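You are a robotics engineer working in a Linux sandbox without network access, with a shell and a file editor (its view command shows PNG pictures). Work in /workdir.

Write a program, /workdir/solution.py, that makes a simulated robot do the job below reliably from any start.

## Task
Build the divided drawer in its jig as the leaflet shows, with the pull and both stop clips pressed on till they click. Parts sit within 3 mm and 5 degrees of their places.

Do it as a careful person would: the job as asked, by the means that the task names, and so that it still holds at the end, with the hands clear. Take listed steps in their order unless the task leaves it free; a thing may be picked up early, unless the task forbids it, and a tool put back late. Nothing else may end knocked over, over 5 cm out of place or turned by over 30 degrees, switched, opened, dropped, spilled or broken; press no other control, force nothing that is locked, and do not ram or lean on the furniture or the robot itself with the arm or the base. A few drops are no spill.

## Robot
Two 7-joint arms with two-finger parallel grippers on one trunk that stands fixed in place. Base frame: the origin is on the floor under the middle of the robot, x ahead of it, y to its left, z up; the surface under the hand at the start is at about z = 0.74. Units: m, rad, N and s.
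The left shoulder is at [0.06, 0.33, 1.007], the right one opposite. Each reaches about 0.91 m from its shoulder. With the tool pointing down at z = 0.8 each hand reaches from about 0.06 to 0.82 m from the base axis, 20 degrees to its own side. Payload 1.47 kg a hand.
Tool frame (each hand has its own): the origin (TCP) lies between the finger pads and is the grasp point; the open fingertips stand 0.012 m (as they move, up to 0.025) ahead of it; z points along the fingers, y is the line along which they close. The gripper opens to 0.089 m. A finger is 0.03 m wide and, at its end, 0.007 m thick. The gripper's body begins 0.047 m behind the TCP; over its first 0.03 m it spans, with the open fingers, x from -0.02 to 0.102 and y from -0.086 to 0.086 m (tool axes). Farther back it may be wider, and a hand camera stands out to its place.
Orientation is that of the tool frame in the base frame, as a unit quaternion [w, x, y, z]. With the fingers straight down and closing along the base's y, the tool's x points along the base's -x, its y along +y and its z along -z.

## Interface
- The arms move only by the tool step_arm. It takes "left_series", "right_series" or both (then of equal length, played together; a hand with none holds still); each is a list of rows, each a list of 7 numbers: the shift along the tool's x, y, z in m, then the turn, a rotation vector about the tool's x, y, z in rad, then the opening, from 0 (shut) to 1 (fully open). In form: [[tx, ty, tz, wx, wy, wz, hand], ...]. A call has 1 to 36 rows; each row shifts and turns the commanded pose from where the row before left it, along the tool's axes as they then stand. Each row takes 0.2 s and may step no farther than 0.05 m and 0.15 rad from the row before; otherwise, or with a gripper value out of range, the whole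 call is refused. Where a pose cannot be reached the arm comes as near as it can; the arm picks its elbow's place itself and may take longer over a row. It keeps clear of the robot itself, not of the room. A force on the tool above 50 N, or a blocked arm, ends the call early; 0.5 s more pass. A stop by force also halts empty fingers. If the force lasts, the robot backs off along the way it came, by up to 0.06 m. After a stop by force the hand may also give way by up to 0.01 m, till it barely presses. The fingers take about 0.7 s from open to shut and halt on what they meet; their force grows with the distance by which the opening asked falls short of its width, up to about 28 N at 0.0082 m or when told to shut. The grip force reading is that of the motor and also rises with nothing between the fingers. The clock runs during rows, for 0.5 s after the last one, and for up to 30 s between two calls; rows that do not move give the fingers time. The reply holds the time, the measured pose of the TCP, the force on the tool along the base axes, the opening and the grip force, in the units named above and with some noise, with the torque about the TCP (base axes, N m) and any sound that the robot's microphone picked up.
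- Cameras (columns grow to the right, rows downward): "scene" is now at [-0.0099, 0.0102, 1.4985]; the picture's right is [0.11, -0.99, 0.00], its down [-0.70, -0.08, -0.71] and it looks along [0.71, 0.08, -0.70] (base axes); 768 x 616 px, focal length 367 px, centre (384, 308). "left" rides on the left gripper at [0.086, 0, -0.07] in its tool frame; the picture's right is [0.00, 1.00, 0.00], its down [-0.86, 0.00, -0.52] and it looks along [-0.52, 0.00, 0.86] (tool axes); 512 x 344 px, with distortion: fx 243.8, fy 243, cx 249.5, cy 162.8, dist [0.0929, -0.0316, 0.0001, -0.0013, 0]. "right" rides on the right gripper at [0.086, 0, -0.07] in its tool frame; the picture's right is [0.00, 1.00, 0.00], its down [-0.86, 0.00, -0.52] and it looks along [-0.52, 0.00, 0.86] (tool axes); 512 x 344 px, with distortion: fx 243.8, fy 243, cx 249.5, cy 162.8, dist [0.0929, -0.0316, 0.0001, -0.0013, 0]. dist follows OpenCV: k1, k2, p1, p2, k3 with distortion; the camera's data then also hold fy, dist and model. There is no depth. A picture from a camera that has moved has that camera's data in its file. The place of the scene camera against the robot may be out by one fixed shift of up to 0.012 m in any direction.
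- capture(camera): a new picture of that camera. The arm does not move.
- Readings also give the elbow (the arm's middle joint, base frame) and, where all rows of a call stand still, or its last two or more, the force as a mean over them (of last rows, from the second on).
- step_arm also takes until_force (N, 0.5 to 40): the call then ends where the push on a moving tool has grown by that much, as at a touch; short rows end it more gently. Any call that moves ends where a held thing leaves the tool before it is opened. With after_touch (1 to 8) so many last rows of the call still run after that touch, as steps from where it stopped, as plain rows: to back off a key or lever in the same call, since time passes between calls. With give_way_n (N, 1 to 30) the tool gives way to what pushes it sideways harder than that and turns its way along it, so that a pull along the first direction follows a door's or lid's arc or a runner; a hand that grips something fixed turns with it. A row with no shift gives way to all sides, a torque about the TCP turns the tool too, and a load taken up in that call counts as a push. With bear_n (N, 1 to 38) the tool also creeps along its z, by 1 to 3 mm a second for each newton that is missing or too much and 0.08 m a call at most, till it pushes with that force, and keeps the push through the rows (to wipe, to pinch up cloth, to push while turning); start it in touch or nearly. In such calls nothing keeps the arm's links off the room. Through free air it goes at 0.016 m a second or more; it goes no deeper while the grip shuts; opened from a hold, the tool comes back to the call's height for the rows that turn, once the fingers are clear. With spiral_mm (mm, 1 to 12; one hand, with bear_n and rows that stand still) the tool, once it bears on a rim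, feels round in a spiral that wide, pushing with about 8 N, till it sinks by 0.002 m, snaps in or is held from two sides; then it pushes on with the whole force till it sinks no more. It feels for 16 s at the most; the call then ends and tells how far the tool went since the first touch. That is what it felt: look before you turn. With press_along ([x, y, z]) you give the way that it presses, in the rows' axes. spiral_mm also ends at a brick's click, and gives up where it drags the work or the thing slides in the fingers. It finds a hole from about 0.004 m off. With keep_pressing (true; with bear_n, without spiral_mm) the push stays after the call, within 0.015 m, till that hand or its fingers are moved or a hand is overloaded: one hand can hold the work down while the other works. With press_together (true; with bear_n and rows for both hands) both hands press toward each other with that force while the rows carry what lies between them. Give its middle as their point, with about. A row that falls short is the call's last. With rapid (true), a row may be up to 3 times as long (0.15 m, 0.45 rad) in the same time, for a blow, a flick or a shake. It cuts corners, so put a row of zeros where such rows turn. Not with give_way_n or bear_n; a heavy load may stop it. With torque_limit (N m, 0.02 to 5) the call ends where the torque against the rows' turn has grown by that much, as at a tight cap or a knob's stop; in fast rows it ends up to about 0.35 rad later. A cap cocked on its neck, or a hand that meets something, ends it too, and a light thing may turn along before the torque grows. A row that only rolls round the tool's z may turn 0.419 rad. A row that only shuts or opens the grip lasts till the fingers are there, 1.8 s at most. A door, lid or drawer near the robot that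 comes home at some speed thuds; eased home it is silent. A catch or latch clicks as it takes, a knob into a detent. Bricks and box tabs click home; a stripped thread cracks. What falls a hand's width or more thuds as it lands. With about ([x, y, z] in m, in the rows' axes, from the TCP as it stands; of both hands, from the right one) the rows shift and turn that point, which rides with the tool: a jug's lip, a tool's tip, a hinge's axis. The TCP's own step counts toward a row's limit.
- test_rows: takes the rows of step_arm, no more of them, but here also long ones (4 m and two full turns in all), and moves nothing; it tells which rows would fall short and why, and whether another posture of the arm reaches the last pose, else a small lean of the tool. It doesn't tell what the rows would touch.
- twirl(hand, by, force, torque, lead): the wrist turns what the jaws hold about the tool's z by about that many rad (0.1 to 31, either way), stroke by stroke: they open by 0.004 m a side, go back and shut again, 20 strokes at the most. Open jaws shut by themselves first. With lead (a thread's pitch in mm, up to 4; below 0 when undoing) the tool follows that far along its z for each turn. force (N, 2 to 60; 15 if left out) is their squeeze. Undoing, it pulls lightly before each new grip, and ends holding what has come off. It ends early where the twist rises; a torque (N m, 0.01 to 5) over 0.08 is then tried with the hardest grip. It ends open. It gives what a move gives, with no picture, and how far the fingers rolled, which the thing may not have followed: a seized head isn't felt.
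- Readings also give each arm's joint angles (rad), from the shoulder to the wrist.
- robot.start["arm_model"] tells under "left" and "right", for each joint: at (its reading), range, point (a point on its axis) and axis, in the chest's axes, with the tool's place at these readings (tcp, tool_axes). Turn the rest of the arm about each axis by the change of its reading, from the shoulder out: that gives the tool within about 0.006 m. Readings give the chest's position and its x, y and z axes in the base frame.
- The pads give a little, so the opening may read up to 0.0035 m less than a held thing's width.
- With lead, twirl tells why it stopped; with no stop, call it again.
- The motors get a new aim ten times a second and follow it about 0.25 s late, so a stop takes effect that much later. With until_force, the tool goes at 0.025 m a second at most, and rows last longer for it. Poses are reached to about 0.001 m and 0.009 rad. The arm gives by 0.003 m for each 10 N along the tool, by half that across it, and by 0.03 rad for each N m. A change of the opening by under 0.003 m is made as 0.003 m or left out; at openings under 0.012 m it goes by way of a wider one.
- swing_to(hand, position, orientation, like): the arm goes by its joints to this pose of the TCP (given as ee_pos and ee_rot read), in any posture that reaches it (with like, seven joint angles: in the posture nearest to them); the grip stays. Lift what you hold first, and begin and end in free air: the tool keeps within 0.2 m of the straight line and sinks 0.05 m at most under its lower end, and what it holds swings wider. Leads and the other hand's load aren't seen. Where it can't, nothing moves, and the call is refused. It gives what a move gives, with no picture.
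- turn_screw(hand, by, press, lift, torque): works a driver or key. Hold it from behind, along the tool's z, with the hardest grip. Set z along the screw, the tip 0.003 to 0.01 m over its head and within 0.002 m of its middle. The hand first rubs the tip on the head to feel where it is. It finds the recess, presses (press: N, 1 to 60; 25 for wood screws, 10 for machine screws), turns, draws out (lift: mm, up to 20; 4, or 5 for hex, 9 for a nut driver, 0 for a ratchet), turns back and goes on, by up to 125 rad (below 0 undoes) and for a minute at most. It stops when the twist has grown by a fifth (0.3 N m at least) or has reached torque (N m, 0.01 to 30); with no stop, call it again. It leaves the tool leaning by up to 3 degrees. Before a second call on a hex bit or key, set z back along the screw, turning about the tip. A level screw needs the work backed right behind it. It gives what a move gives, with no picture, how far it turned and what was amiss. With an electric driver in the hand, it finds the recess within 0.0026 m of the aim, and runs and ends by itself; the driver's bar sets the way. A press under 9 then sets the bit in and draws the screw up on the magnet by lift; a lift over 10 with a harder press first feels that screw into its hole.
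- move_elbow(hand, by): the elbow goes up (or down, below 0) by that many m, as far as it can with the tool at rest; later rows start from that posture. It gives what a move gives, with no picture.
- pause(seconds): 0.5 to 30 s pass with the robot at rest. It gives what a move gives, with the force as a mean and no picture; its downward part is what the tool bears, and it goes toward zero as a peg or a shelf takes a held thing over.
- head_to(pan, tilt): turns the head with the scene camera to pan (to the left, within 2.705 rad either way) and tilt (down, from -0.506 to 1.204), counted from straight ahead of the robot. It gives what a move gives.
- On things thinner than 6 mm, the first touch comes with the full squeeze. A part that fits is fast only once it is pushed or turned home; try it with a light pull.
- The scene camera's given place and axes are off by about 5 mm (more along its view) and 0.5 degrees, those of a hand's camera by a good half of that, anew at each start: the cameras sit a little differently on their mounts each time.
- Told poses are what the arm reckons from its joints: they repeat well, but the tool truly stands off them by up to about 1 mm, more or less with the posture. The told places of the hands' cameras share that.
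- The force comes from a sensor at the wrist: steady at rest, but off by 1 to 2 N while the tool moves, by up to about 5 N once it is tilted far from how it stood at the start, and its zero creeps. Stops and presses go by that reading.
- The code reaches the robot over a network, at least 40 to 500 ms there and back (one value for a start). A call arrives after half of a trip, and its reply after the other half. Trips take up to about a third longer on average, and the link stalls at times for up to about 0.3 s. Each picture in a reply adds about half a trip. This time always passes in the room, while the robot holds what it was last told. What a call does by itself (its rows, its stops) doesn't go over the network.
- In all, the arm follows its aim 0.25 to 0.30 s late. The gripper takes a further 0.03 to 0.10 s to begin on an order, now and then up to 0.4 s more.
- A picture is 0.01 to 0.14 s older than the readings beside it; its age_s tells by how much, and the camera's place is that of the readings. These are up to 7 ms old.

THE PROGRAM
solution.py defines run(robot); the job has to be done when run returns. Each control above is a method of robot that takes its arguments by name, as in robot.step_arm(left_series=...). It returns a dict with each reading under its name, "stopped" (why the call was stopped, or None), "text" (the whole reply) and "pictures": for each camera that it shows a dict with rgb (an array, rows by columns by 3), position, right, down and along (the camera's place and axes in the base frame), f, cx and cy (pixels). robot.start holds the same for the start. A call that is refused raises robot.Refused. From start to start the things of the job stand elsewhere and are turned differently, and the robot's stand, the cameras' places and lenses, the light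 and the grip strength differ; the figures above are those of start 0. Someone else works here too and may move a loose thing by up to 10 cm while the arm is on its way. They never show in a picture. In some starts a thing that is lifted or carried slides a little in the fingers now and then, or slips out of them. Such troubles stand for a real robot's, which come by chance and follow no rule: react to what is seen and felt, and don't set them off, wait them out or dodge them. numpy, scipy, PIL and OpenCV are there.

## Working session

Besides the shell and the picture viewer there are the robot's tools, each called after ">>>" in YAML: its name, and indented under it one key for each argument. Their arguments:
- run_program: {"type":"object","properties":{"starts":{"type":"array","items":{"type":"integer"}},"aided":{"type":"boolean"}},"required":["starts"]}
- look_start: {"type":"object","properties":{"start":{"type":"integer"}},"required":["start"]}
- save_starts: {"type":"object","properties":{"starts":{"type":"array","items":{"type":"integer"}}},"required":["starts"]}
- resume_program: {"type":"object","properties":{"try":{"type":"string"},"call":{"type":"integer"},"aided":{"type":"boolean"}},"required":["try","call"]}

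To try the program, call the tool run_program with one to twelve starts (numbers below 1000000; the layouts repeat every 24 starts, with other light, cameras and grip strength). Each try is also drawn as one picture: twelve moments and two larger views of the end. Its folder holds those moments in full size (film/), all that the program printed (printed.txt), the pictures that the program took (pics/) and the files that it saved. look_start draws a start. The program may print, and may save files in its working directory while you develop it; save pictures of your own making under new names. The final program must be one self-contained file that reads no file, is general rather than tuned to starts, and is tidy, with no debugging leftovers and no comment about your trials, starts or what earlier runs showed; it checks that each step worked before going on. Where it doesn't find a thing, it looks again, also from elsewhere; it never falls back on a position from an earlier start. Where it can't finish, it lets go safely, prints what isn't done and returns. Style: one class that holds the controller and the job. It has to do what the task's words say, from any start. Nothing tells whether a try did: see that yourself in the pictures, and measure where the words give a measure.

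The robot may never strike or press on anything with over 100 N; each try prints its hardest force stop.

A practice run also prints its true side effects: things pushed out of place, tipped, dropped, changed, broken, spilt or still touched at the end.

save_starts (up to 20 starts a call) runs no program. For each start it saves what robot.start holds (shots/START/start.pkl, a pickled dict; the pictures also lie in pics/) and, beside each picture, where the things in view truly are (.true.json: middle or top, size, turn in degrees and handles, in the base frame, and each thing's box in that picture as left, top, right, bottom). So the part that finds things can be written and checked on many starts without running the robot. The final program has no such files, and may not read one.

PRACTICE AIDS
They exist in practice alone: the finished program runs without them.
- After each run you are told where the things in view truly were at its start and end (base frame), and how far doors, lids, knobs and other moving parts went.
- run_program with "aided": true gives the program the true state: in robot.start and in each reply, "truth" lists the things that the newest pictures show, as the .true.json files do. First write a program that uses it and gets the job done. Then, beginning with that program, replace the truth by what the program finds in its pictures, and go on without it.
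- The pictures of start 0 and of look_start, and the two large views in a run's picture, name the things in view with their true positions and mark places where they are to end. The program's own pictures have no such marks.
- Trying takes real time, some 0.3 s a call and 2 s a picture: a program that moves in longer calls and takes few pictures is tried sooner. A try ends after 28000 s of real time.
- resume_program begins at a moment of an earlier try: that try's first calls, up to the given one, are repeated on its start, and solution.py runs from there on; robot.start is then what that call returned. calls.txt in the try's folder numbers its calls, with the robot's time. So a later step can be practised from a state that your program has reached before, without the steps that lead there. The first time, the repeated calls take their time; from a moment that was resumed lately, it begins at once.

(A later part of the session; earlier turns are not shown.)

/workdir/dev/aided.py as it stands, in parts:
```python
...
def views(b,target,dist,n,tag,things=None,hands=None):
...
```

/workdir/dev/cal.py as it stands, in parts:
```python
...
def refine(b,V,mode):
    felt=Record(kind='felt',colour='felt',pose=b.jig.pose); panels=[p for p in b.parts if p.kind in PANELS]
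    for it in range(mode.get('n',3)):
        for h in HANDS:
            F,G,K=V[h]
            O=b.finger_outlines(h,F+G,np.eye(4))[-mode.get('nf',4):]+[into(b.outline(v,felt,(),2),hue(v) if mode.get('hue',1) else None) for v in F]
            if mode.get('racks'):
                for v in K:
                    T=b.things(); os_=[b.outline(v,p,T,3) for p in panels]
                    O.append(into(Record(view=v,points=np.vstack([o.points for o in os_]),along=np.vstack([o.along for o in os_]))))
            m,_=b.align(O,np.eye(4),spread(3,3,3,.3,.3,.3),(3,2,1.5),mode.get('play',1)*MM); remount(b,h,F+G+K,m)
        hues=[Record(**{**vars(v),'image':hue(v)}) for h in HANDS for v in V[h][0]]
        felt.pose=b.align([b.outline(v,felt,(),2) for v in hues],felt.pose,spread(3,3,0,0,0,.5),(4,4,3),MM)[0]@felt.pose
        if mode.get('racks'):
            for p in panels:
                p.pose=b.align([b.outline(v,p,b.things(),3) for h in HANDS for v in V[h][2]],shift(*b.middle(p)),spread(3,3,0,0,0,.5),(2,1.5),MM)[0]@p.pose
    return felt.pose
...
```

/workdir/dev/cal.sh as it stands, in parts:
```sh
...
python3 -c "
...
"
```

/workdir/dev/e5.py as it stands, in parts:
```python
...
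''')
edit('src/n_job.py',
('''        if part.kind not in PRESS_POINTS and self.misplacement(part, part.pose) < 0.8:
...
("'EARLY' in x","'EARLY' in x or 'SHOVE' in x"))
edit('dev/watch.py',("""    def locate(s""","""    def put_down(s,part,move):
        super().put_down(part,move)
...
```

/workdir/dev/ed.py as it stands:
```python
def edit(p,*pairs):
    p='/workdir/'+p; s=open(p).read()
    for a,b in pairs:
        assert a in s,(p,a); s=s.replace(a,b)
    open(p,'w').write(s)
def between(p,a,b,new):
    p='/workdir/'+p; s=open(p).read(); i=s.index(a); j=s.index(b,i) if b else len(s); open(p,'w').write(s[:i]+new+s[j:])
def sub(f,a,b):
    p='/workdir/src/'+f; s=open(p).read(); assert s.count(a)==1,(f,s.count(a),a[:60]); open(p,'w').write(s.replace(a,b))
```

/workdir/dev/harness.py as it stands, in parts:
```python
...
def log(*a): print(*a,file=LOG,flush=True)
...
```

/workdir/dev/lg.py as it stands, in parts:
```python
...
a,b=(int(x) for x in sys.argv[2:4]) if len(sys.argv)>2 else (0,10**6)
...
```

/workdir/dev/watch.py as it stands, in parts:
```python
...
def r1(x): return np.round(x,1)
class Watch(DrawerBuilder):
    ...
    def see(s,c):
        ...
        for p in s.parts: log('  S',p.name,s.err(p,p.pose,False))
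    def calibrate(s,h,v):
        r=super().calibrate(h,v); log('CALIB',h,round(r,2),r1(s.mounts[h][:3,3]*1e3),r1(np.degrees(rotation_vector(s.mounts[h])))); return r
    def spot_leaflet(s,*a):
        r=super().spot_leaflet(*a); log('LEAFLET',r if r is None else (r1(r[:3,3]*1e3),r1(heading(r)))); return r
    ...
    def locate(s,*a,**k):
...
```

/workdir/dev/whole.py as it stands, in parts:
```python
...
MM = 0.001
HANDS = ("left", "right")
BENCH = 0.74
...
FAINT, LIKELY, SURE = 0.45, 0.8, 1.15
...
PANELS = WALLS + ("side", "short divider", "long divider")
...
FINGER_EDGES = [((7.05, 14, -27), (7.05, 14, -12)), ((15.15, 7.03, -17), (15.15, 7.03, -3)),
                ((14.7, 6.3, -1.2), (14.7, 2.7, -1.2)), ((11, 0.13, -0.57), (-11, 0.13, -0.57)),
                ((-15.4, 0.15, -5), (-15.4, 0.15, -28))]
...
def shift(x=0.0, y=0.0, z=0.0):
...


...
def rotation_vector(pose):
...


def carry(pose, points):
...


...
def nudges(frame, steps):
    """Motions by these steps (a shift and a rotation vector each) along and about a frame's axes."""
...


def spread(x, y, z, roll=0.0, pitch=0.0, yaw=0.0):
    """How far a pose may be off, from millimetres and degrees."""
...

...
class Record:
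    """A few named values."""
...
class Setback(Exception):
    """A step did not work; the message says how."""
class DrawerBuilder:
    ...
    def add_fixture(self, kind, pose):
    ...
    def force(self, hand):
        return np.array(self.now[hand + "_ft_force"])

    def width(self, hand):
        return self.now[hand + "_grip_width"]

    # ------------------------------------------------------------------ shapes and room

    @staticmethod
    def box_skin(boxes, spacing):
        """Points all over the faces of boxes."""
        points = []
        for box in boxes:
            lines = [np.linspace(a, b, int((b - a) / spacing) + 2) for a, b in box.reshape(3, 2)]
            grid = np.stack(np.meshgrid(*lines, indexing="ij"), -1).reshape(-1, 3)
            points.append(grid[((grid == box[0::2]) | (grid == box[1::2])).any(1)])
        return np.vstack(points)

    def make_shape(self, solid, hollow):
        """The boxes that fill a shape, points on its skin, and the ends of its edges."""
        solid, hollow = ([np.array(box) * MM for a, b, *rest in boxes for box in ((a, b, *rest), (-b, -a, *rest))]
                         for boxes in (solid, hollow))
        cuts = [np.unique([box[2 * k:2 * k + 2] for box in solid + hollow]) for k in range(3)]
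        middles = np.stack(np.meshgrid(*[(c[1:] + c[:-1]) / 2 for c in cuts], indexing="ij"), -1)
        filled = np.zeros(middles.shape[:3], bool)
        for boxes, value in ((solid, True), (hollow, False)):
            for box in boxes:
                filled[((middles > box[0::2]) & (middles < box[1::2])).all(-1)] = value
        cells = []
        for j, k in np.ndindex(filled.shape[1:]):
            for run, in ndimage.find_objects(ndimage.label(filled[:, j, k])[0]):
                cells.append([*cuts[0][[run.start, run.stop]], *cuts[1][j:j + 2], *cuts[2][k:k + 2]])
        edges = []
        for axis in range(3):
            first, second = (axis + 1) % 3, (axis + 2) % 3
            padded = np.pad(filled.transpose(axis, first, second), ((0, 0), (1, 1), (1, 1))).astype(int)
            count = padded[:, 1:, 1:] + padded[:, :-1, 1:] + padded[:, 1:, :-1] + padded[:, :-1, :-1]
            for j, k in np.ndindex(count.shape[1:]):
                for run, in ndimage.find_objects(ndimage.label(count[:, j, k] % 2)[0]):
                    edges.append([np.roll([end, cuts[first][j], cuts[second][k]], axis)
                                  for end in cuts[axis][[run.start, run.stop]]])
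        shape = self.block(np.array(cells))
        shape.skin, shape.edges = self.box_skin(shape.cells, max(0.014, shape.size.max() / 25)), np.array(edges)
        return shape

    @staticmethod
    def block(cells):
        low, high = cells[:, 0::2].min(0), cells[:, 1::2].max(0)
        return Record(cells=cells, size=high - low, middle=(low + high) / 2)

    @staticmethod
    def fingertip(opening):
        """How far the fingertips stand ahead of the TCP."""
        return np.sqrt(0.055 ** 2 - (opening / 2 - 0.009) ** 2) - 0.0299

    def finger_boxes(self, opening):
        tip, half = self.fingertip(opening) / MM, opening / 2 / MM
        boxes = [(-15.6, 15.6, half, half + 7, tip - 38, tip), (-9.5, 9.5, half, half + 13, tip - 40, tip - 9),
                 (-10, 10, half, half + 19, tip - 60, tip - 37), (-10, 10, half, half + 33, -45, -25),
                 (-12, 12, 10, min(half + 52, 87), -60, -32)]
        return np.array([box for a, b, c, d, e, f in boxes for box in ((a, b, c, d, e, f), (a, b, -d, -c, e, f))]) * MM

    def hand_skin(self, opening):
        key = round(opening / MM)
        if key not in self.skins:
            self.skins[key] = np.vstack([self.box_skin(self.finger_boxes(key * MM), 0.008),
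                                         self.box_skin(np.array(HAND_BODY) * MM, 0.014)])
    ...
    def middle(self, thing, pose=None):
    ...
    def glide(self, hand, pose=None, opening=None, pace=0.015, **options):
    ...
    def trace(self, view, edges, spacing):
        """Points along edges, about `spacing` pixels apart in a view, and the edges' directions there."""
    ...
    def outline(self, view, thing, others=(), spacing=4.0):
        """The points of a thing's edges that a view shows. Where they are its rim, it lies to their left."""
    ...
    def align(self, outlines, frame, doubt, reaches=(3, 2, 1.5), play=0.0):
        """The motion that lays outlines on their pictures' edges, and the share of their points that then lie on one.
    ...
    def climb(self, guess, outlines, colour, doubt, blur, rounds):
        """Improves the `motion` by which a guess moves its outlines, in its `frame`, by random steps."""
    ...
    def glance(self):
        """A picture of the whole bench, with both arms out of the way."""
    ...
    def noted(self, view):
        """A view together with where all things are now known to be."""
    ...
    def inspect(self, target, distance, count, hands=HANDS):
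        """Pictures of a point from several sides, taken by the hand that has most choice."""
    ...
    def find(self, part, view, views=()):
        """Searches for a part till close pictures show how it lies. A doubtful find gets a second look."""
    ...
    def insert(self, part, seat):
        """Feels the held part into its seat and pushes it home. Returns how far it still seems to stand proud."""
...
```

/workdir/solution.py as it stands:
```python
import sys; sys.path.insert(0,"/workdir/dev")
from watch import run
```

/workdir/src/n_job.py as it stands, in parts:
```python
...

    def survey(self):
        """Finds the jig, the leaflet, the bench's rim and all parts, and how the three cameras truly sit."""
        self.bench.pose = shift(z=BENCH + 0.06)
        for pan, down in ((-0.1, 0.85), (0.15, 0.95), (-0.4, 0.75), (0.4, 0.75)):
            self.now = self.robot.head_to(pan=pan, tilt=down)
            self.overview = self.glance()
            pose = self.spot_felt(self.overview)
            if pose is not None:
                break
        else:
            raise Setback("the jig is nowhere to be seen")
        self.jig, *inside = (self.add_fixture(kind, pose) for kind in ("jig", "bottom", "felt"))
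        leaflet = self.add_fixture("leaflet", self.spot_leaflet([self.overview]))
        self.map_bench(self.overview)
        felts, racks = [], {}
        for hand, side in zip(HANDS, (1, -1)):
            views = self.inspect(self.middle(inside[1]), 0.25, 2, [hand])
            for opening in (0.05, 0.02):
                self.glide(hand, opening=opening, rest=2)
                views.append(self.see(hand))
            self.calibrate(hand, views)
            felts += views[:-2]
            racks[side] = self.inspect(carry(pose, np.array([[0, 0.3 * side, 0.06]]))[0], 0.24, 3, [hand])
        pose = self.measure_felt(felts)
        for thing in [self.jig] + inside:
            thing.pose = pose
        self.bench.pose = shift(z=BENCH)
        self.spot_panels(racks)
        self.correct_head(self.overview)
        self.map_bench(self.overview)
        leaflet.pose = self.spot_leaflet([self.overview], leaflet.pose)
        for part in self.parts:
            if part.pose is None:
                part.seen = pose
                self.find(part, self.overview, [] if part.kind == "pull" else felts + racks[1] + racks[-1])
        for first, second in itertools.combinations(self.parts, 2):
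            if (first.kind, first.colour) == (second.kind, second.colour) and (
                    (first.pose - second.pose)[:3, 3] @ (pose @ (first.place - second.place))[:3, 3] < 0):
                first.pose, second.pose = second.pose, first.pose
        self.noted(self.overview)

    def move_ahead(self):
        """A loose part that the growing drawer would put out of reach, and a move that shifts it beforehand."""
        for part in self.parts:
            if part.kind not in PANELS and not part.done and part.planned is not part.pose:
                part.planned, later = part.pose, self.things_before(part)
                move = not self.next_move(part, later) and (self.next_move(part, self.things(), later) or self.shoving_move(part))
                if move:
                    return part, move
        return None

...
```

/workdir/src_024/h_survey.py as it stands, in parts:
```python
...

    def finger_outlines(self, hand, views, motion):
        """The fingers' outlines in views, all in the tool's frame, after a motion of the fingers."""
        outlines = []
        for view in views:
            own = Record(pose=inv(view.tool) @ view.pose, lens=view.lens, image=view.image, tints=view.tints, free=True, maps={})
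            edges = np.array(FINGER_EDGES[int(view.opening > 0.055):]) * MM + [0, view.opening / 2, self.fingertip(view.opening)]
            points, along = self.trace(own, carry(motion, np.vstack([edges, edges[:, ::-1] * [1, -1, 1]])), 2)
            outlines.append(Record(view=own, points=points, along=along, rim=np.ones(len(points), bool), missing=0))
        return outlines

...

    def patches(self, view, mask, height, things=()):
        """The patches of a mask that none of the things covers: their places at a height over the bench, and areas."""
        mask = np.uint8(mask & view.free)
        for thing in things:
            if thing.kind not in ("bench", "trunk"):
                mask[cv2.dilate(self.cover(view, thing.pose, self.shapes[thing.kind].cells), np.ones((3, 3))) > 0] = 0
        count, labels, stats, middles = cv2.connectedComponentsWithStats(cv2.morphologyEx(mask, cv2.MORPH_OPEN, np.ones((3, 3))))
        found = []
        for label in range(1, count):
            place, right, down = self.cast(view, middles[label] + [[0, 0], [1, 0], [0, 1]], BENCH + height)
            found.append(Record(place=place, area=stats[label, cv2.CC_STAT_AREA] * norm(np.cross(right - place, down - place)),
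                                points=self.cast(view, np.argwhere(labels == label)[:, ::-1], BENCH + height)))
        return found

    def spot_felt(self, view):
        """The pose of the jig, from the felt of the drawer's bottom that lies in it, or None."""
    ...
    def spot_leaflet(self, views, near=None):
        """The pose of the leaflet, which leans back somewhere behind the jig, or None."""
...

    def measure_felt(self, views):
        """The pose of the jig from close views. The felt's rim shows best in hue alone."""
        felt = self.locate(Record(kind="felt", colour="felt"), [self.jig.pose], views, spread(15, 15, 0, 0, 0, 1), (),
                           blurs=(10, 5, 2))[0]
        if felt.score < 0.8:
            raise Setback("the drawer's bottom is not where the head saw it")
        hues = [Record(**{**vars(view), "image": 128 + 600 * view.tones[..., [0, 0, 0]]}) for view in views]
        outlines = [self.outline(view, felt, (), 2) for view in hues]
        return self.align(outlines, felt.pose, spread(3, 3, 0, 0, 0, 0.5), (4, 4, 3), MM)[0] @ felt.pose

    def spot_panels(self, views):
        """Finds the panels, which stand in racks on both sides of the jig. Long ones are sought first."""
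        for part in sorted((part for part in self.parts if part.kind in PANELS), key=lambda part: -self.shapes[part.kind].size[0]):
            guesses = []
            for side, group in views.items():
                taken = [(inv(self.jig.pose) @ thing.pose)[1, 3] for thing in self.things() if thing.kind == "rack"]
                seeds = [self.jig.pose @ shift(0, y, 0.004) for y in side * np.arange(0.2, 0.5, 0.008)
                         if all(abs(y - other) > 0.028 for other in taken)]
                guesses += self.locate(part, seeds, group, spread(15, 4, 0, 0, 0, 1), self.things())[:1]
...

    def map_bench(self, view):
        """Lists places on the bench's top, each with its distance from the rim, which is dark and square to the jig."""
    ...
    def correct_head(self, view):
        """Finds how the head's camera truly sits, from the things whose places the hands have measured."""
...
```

```bash
cd /workdir; python3 - <<'EOF'
import sys; sys.path.insert(0,'dev')
from ed import *
between('src/h_survey.py','    def finger_outlines(self','    def patches(self','''    @staticmethod
    def from_tool(view):
        """A hand's view with its camera's pose given in the tool's frame."""
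        return Record(**{**vars(view), "pose": inv(view.tool) @ view.pose, "free": True, "maps": {}})

    def finger_outlines(self, views):
        """The fingers' outlines in a hand's views, in the tool's frame."""
        outlines = []
        for view in map(self.from_tool, views):
            edges = np.array(FINGER_EDGES[int(view.opening > 0.055):]) * MM
            edges += [0, view.opening / 2, self.fingertip(view.opening)]
            points, along = self.trace(view, np.vstack([edges, edges[:, ::-1] * [1, -1, 1]]), 2)
            outlines.append(Record(view=view, points=points, along=along, rim=np.ones(len(points), bool), missing=0))
        return outlines

    def remount(self, views, motion):
        """Corrects a hand's camera and its views, in which things showed moved by a motion in the tool's frame."""
        hand, camera = views[0].camera, inv(views[0].tool) @ views[0].pose
        change = inv(camera) @ inv(motion) @ camera
        self.mounts[hand] = self.mounts[hand] @ change
        for view in views:
            view.pose = view.pose @ change

    def calibrate(self, views):
        """Finds how a hand's camera sits, from where it sees the fingers at several openings."""
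        guess, doubt = Record(frame=np.eye(4), motion=np.zeros(6), size=0.05), spread(3, 3, 3, 0.2, 0.2, 0.2)
        outlines = self.finger_outlines(views)
        for blur in (4, 2):
            self.climb(guess, outlines, "finger", doubt, blur, 15)
        self.remount(views, nudges(guess.frame, guess.motion[None])[0])
        self.remount(views, self.align(self.finger_outlines(views), guess.frame, doubt)[0])

    def recalibrate(self, fingers, others):
        """Brings the hands' cameras, the felt and the panels into agreement with the close views of each hand."""
        things = self.things()
        known = [thing for thing in things if thing.kind in PANELS + ("felt",)]
        for _ in range(3):
            for hand in HANDS:
                outlines = self.finger_outlines(fingers[hand])
                for view in others[hand]:
                    seen, inward = [self.outline(view, thing, things, 3) for thing in known], inv(view.tool)
                    points, along = np.vstack([each.points for each in seen]), np.vstack([each.along for each in seen])
                    outlines.append(Record(view=self.from_tool(view), points=carry(inward, points), along=along @ inward[:3, :3].T))
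                motion = self.align(outlines, np.eye(4), spread(3, 3, 3, 0.3, 0.3, 0.3), play=MM)[0]
                self.remount(fingers[hand] + others[hand], motion)
            for thing in known:
                outlines = [self.outline(view, thing, things, 3) for hand in HANDS for view in others[hand]]
                motion = self.align(outlines, shift(*self.middle(thing)), spread(3, 3, 0, 0, 0, 0.5), (2, 1.5), MM)[0]
                thing.pose = motion @ thing.pose

''')
edit('dev/cal.py',("""    felt=Record(kind='felt',colour='felt',pose=b.jig.pose); panels""","""    if mode.get('src'):
        b.recalibrate({h:V[h][1] for h in HANDS},{h:V[h][0]+V[h][2] for h in HANDS})
        if mode['src']==2: return b.measure_felt(V['left'][0]+V['right'][0])
        if mode['src']==3: return b.measure_felt([v for h in HANDS for v in V[h][0]+V[h][2]])
        return next(f for f in b.fixtures if f.kind=='felt').pose
    felt=Record(kind='felt',colour='felt',pose=b.jig.pose); panels"""))
EOF
python3 dev/build.py; cd dev;  time MODES='[dict(src=1),dict(src=2),dict(src=3)]' sh cal.sh; tail -3 /tmp/h0.txt | cut -c1-200
```

```text
0 jig mean [-0.57  0.05 -0.04] rms [1.3  0.58 0.08] | left mean [ 0.26 -0.09] rms [0.96 0.99] | right mean [-0.45 -0.  ] rms [0.74 0.61]
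1 jig mean [-0.1   0.1  -0.04] rms [1.08 0.6  0.09] | left mean [ 0.26 -0.09] rms [0.96 0.99] | right mean [-0.45 -0.  ] rms [0.74 0.61]
2 jig mean [-0.36 -0.   -0.04] rms [0.95 0.51 0.09] | left mean [ 0.26 -0.09] rms [0.96 0.99] | right mean [-0.45 -0.  ] rms [0.74 0.61]
20:39 0 jig [-1.7  0.7] -0.03 | l [0.1 1.2 1.8] [ 0.21 -0.22 -0.03] u0.8±0.8 v-1.1 | r [-0.4  2.6 -5. ] [-0.26 -0.02  0.06] u-0.3±0.3 v-0.1
20:39 1 jig [-1.4  0.8] -0.08 | l [0.1 1.2 1.8] [ 0.21 -0.22 -0.03] u0.8±0.8 v-1.1 | r [-0.4  2.6 -5. ] [-0.26 -0.02  0.06] u-0.3±0.3 v-0.1
20:39 2 jig [-1.6  0.7] -0.07 | l [0.1 1.2 1.8] [ 0.21 -0.22 -0.03] u0.8±0.8 v-1.1 | r [-0.4  2.6 -5. ] [-0.26 -0.02  0.06] u-0.3±0.3 v-0.1
real	3m19.357s
user	6m23.994s
sys	0m2.259s
```

```bash
cd /workdir; python3 - <<'EOF'
import sys; sys.path.insert(0,'dev')
from ed import *
between('src/h_survey.py','    def measure_felt(self, views):','    def spot_panels(self','''    def place_jig(self, pose):
        for thing in self.fixtures:
            if thing.kind in ("jig", "bottom", "felt"):
                thing.pose = pose

    def measure_felt(self, views):
        """Corrects the pose of the jig by close views. The felt's rim shows best in hue alone."""
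        felt, panels = Record(kind="felt", colour="felt"), [thing for thing in self.things() if thing.kind in PANELS]
        felt = self.locate(felt, [self.jig.pose], views, spread(15, 15, 0, 0, 0, 1), panels, blurs=(10, 5, 2))[0]
        if felt.score < FAINT:
            raise Setback("the drawer's bottom is not where the head saw it")
        hues = [Record(**{**vars(view), "image": 128 + 600 * view.tones[..., [0, 0, 0]]}) for view in views]
        outlines = [self.outline(view, felt, panels, 2) for view in hues]
        self.place_jig(self.align(outlines, felt.pose, spread(3, 3, 0, 0, 0, 0.5), (4, 4, 3), MM)[0] @ felt.pose)
        self.dbg = felt.score

''')
sub('h_survey.py','''            for side, group in views.items():
''','''            for side, group in ((1, views["left"]), (-1, views["right"])):
''')
between('src/n_job.py','    def survey(self):','    def move_ahead(self','''    def survey(self):
        """Finds the jig, the leaflet, the bench's rim and all parts, and how the three cameras truly sit."""
        self.bench.pose = shift(z=BENCH + 0.06)
        for pan, down in ((-0.1, 0.85), (0.15, 0.95), (-0.4, 0.75), (0.4, 0.75)):
            self.now = self.robot.head_to(pan=pan, tilt=down)
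            self.overview = self.glance()
            pose = self.spot_felt(self.overview)
            if pose is not None:
                break
        else:
            raise Setback("the jig is nowhere to be seen")
        self.jig, _, felt = (self.add_fixture(kind, pose) for kind in ("jig", "bottom", "felt"))
        leaflet = self.add_fixture("leaflet", self.spot_leaflet([self.overview]))
        self.map_bench(self.overview)
        felts, fingers, racks = {}, {hand: [] for hand in HANDS}, {}
        for hand, side in zip(HANDS, (1, -1)):
            felts[hand] = self.inspect(self.middle(felt), 0.25, 2, [hand])
            for opening in (0.05, 0.02):
                self.glide(hand, opening=opening, rest=2)
                fingers[hand].append(self.see(hand))
            self.calibrate(felts[hand] + fingers[hand])
            racks[hand] = self.inspect((pose @ shift(0, 0.3 * side, 0.06))[:3, 3], 0.24, 3, [hand])
        self.bench.pose = shift(z=BENCH)
        self.measure_felt(felts["left"] + felts["right"])
        self.spot_panels(racks)
        views = {hand: felts[hand] + racks[hand] for hand in HANDS}
        self.recalibrate(fingers, views)
        views = views["left"] + views["right"]
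        self.measure_felt(views)
        self.correct_head(self.overview)
        self.map_bench(self.overview)
        leaflet.pose = self.spot_leaflet([self.overview], leaflet.pose)
        for part in self.parts:
            if part.pose is None:
                part.seen = self.jig.pose
                self.find(part, self.overview, [] if part.kind == "pull" else views)
        for first, second in itertools.combinations(self.parts, 2):
            if (first.kind, first.colour) == (second.kind, second.colour) and (
                    (first.pose - second.pose)[:3, 3] @ (pose @ (first.place - second.place))[:3, 3] < 0):
                first.pose, second.pose = second.pose, first.pose
        self.noted(self.overview)

''')
edit('dev/cal.py',("""        if mode['src']==2: return b.measure_felt(V['left'][0]+V['right'][0])
        if mode['src']==3: return b.measure_felt([v for h in HANDS for v in V[h][0]+V[h][2]])
""","""        b.measure_felt([v for h in HANDS for v in V[h][0]+V[h][2]]); print('felt score %.2f'%b.dbg,end=' ')
"""))
edit('dev/watch.py',("""    def calibrate(s,h,v):
        r=super().calibrate(h,v); log('CALIB',h,round(r,2),r1(s.mounts[h][:3,3]*1e3),r1(np.degrees(rotation_vector(s.mounts[h])))); return r
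""","""    def recalibrate(s,*a):
        old=dict(s.mounts); super().recalibrate(*a)
        for h in HANDS: log('CALIB',h,*[(r1(M[:3,3]*1e3),r1(np.degrees(rotation_vector(M)))) for M in(old[h],s.mounts[h])])
"""))
EOF
python3 dev/build.py; cd dev;  time MODES='[dict(src=3)]' sh cal.sh; cat /tmp/h0.txt /tmp/h1.txt | cut -c1-60; python3 lg.py ../runs/020_start47/log.txt | cut -c1-600 | head; python3 m.py 20:47 8,9,10,12,13,14 3 0.8
```

```text
0 jig mean [-0.24  0.06 -0.04] rms [0.94 0.51 0.09] | left mean [ 0.26 -0.09] rms [0.96 0.99] | right mean [-0.45 -0.  ] rms [0.74 0.61]
felt score 1.95 23:201 0 jig [-0.3 -0.1] -0.17 | l [ 5.3 -1.
felt score 1.90 23:204 0 jig [0.9 0.9] -0.03 | l [-2.9  2.7 
felt score 1.89 23:206 0 jig [0.6 0.1] 0.04 | l [ 0.7 -0.  -
felt score 1.93 23:207 0 jig [-1.1 -0.5] -0.07 | l [0.5 1.  
felt score 1.98 23:208 0 jig [-0.6 -0. ] 0.01 | l [ 0.3  2.7
felt score 1.94 23:209 0 jig [-1.4 -0.8] 0.13 | l [ 0.8 -1.4
felt score 1.95 20:38 0 jig [-1.7 -0.2] -0.09 | l [-0.6  1.5
felt score 1.84 20:39 0 jig [-1.6  0.7] -0.07 | l [0.1 1.2 1
felt score 1.79 24:210 0 jig [-0.2 -0.3] -0.11 | l [ 2.7 -1.
felt score 1.85 24:211 0 jig [-0.5  0.4] -0.12 | l [ 0.9  0.
felt score 1.90 24:212 0 jig [ 0.4 -0.6] 0.07 | l [ 0.7  1.7
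felt score 1.91 24:213 0 jig [-0.7  0.1] -0.09 | l [ 2.8 -1.
felt score 1.87 24:214 0 jig [0.6 0.5] -0.09 | l [ 2.2  0.1 
felt score 1.88 24:215 0 jig [1.4 0.9] -0.02 | l [-2.7  1.1 
felt score 1.89 20:40 0 jig [ 0.7 -0.2] 0.03 | l [ 1.7 -3.3 
felt score 1.86 20:46 0 jig [-0.5  0.4] 0.02 | l [2.5 3.5 0.
| ID? pull p24 s0.30 [538 -565 747] y-31 t0 err [-1. 0. 0.] t0 | ID? pull p27 s0.23 [503 -70 756] y-87 t5 err [ 34. -495. -10.] t0 | ID? pull p30 s-0.14 [610 -73 761] y20 t0 err [ -73. -492. -14.] t0 | ID? pull p35 s0.43 [609 101 747] y180 t180 err [ -72. -666. 0.] t0 | ID? pull p40 s0.14 [696 169 747] y1 t0 err [-159. -734. 0.] t0 | ID? pull p47 s0.11 [731 -421 765] y93 t90 err [-194. -144. -18.] t0 | ID? pull p54 s0.15 [645 -358 812] y-1 t178 err [-108. -207. -65.] t0 | ID? pull p67 s0.67 [603 688 764] y-0 t96 err [ -66. -1253. -17.] t0 | #265 stopped (left hand): the force on the tool passe
SURVEY jig [610.4 -71.5 740] 0.0 t683 
S left side at [610 -275 775] yaw 0.0 tilt 0.0 | truth-est [0.4 -62.6 -0.5] yaw 0.0 tilt 0 
S pull at [599 708 761] yaw 13.6 tilt 90.0 | truth-est [-62.4 -1273 -14] yaw -32.0 tilt 0 
#299 back L30 . . ok 
#364 front L0 . | HELD slide [0 -0 0.5] [-0 -1 -0] err [1. 0.6 1. ] tilt 1 | HELD slide [-0 0 0.5] [0 3 -0] err [0.4 2. 1. ] tilt 2 ok 
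#442 left side R0>0w12@-180,130 | LOOK s0.87 err [ 4.3 -61.1 -0.5] | LOOK s0.81 err [ 4.2 -60.8 -0.5] F:close_on | SB grasp on the left side failed | ID? left side p99 s0.47 [611 -365 805] y16 t140 err [ -1. -20. -31.] t0 | ID? left side p102 s0.64 [609 -265 795] y-1 t161 err [ 1. -74. -21.] t0 | ID? left side p105 s0.49 [605 -375 784] y1 t171 err [ 5. -10. -10.] t0 | ID? left side p108 s0.64 [613 -277 796] y0 t4 err [ -3. -61. -22.] t0 | ID? left side p111 s0.54 [569 -279 792] y5 t8 err [ 41. -60. -18.] t0 | SB left side is nowhere to be seen | ID? left side p115 s0.71 [604 -292 818] y-0 t2 e
#652 left side PASS right lean14 w12 off28>-2 | LOOK s1.05 err [14.4 -8.3 3.5] 
#657 left side PASS right lean14 w12 off28>-1 | LOOK s0.75 err [18.3 -2.4 3.7] | LOOK s0.62 err [18.2 -2.3 3.7] F:close_on | SB grasp on the left side failed | ID? left side p170 s0.56 [614 -373 772] y-180 t1 err [ -4. -12. 2.] t0 | ID? left side p173 s0.67 [610 -379 773] y0 t12 err [-0. -6. 1.] t0 | ID? left side p176 s0.59 [605 -373 773] y0 t180 err [ 5. -12. 1.] t0 | ID? left side p179 s0.52 [610 -387 770] y-1 t172 err [-0. 2. 4.] t0 | ID? left side p182 s0.52 [609 -372 773] y-0 t179 err [ 1. -13. 1.] t0 | ID? left side p185 s0.58 [610 -372 776] y-0 t179 err [ 0. -13. -2.] t0 | SB left side
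204
real	1m41.897s
user	3m13.511s
sys	0m0.996s
```

View /workdir/dev/a.png

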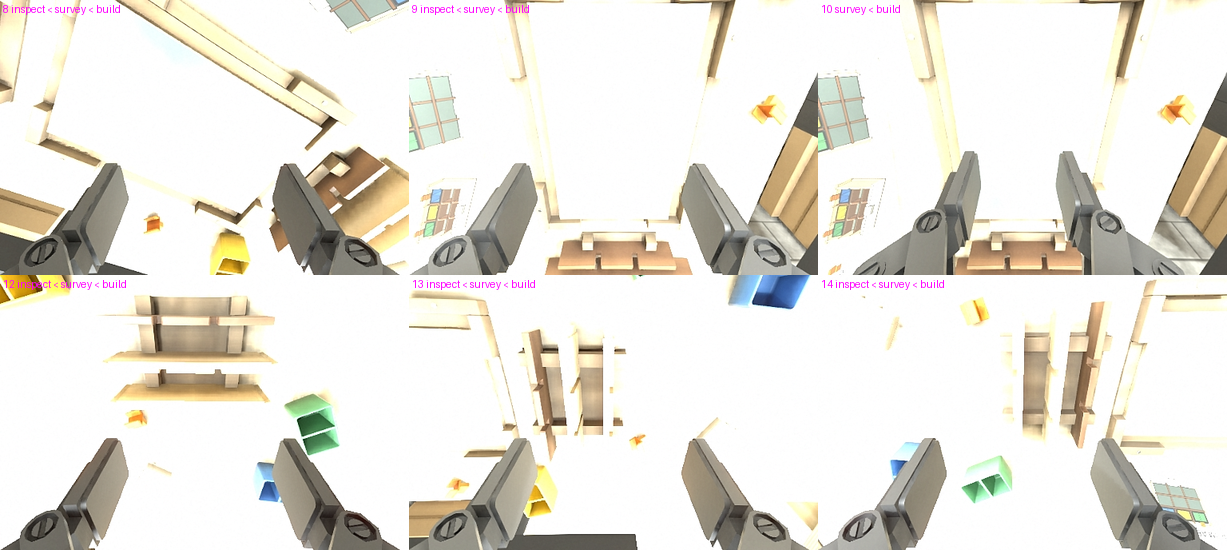

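```bash
cd /workdir; sed -i '/self.dbg = felt.score/d' src/h_survey.py; python3 dev/build.py; python3 - <<'EOF'
import glob,numpy as np,re
from PIL import Image
out={}
for f in glob.glob('shots/*/pics/000_*.png')+glob.glob('runs/*/pics/000_*.png'):
    st=int(re.search(r'(?:shots/|start)(\d+)',f).group(1)); cam=f.split('_')[-1][:-4]
    im=np.asarray(Image.open(f).convert('RGB')); out[st,cam]=((im.min(2)>250).mean(),(im.max(2)>252).mean(),np.median(im),np.percentile(im,80))
print(len({s for s,_ in out}),'starts')
for cam in('left','right','scene'):
    L=sorted(((v[3],v[1],s) for (s,c),v in out.items() if c==cam),reverse=True)
    print(cam,' '.join('%d:%d/%.2f'%(s,a,b) for a,b,s in L[:7]),'...',' '.join('%d:%d'%(s,a) for a,b,s in L[-5:]))
EOF
```

```text
70 starts
left 12:205/0.00 6:204/0.00 10:204/0.00 214:203/0.00 11:202/0.00 119:201/0.00 21:201/0.00 ... 9:162 205:160 108:160 202:158 17:158
right 47:255/0.82 3:216/0.00 214:211/0.00 10:208/0.00 211:203/0.00 210:201/0.00 212:200/0.00 ... 200:166 16:165 95:164 115:163 113:139
scene 7:221/0.01 102:213/0.01 210:213/0.01 27:212/0.00 15:209/0.00 41:209/0.00 108:206/0.00 ... 12:173 207:169 203:168 206:162 40:149
```

>>> save_starts:
  starts: [5000,5001,5002,5003,5004,5005,5006,5007,5008,5009,5010,5011,5012,5013,5014,5015,5016,5017,5018,5019]

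```text
shots/5000: start.pkl, pics/000_scene.true.json, pics/000_right.true.json, pics/000_left.true.json
shots/5001: start.pkl, pics/000_scene.true.json, pics/000_right.true.json, pics/000_left.true.json
shots/5002: start.pkl, pics/000_scene.true.json, pics/000_right.true.json, pics/000_left.true.json
shots/5003: start.pkl, pics/000_scene.true.json, pics/000_right.true.json, pics/000_left.true.json
shots/5004: start.pkl, pics/000_scene.true.json, pics/000_right.true.json, pics/000_left.true.json
shots/5005: start.pkl, pics/000_scene.true.json, pics/000_right.true.json, pics/000_left.true.json
shots/5006: start.pkl, pics/000_scene.true.json, pics/000_right.true.json, pics/000_left.true.json
shots/5007: start.pkl, pics/000_scene.true.json, pics/000_right.true.json, pics/000_left.true.json
shots/5008: start.pkl, pics/000_scene.true.json, pics/000_right.true.json, pics/000_left.true.json
shots/5009: start.pkl, pics/000_scene.true.json, pics/000_right.true.json, pics/000_left.true.json
shots/5010: start.pkl, pics/000_scene.true.json, pics/000_right.true.json, pics/000_left.true.json
shots/5011: start.pkl, pics/000_scene.true.json, pics/000_right.true.json, pics/000_left.true.json
shots/5012: start.pkl, pics/000_scene.true.json, pics/000_right.true.json, pics/000_left.true.json
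shots/5013: start.pkl, pics/000_scene.true.json, pics/000_right.true.json, pics/000_left.true.json
shots/5014: start.pkl, pics/000_scene.true.json, pics/000_right.true.json, pics/000_left.true.json
shots/5015: start.pkl, pics/000_scene.true.json, pics/000_right.true.json, pics/000_left.true.json
shots/5016: start.pkl, pics/000_scene.true.json, pics/000_right.true.json, pics/000_left.true.json
shots/5017: start.pkl, pics/000_scene.true.json, pics/000_right.true.json, pics/000_left.true.json
shots/5018: start.pkl, pics/000_scene.true.json, pics/000_right.true.json, pics/000_left.true.json
shots/5019: start.pkl, pics/000_scene.true.json, pics/000_right.true.json, pics/000_left.true.json
```

```bash
cd /workdir; cat > dev/expo.py <<'EOF'
import glob,numpy as np,re
from PIL import Image
out={}
for f in glob.glob('/workdir/shots/*/pics/000_*.png')+glob.glob('/workdir/runs/*/pics/000_*.png'):
    st=int(re.search(r'(?:shots/|start)(\d+)',f).group(1)); cam=f.split('_')[-1][:-4]
    im=np.asarray(Image.open(f).convert('RGB')); out[st,cam]=((im.min(2)>250).mean(),(im.max(2)>252).mean(),np.median(im),np.percentile(im,80))
print(len({s for s,_ in out}),'starts')
for cam in('left','right','scene'):
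    L=sorted(((v[3],v[1],s) for (s,c),v in out.items() if c==cam),reverse=True)
    print(cam,' '.join('%d:%d/%.2f'%(s,a,b) for a,b,s in L[:5]),'...',' '.join('%d:%d'%(s,a) for a,b,s in L[-5:]))
EOF
python3 dev/expo.py; grep -c dbg dev/whole.py
```

```text
90 starts
left 12:205/0.00 6:204/0.00 10:204/0.00 214:203/0.00 11:202/0.00 ... 205:160 108:160 202:158 17:158 5014:157
right 47:255/0.82 5011:227/0.04 3:216/0.00 5014:212/0.00 214:211/0.00 ... 5001:160 5000:155 5009:154 5013:153 113:139
scene 7:221/0.01 5006:219/0.09 102:213/0.01 210:213/0.01 5011:212/0.00 ... 12:173 207:169 203:168 206:162 40:149
1
```

```bash
cd /workdir && python3 dev/build.py && grep -n dbg src/*.py dev/whole.py; wc -l src/*.py dev/whole.py; cat dev/build.py; cat dev/final.sh; cat dev/loader.sh
```

```text
dev/whole.py:1408:        self.dbg = felt.score
   173 src/a0_head.py
    48 src/a1_init.py
   105 src/b_shape.py
    65 src/c_arm.py
   220 src/d_move.py
   429 src/e_plan.py
   109 src/f_view.py
   157 src/g_fit.py
   146 src/h_survey.py
   326 src/i_find.py
   232 src/m_job.py
   142 src/n_job.py
  2153 dev/whole.py
  4305 total
import glob,sys
def source(): return ''.join(open(f).read() for f in sorted(glob.glob('/workdir/src/*.py')))
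def load():
    g={'__name__':'drawer'}; src=source(); open('/workdir/dev/whole.py','w').write(src); exec(compile(src,'/workdir/dev/whole.py','exec'),g); return g
cd /workdir && python3 -c "
import sys; sys.path.insert(0,'dev')
import build; build.load(); open('solution.py','w').write(build.source())" && wc solution.py
printf 'import sys; sys.path.insert(0,"/workdir/dev")\nfrom %s import run\n' "${1:-watch}" > /workdir/solution.py
```

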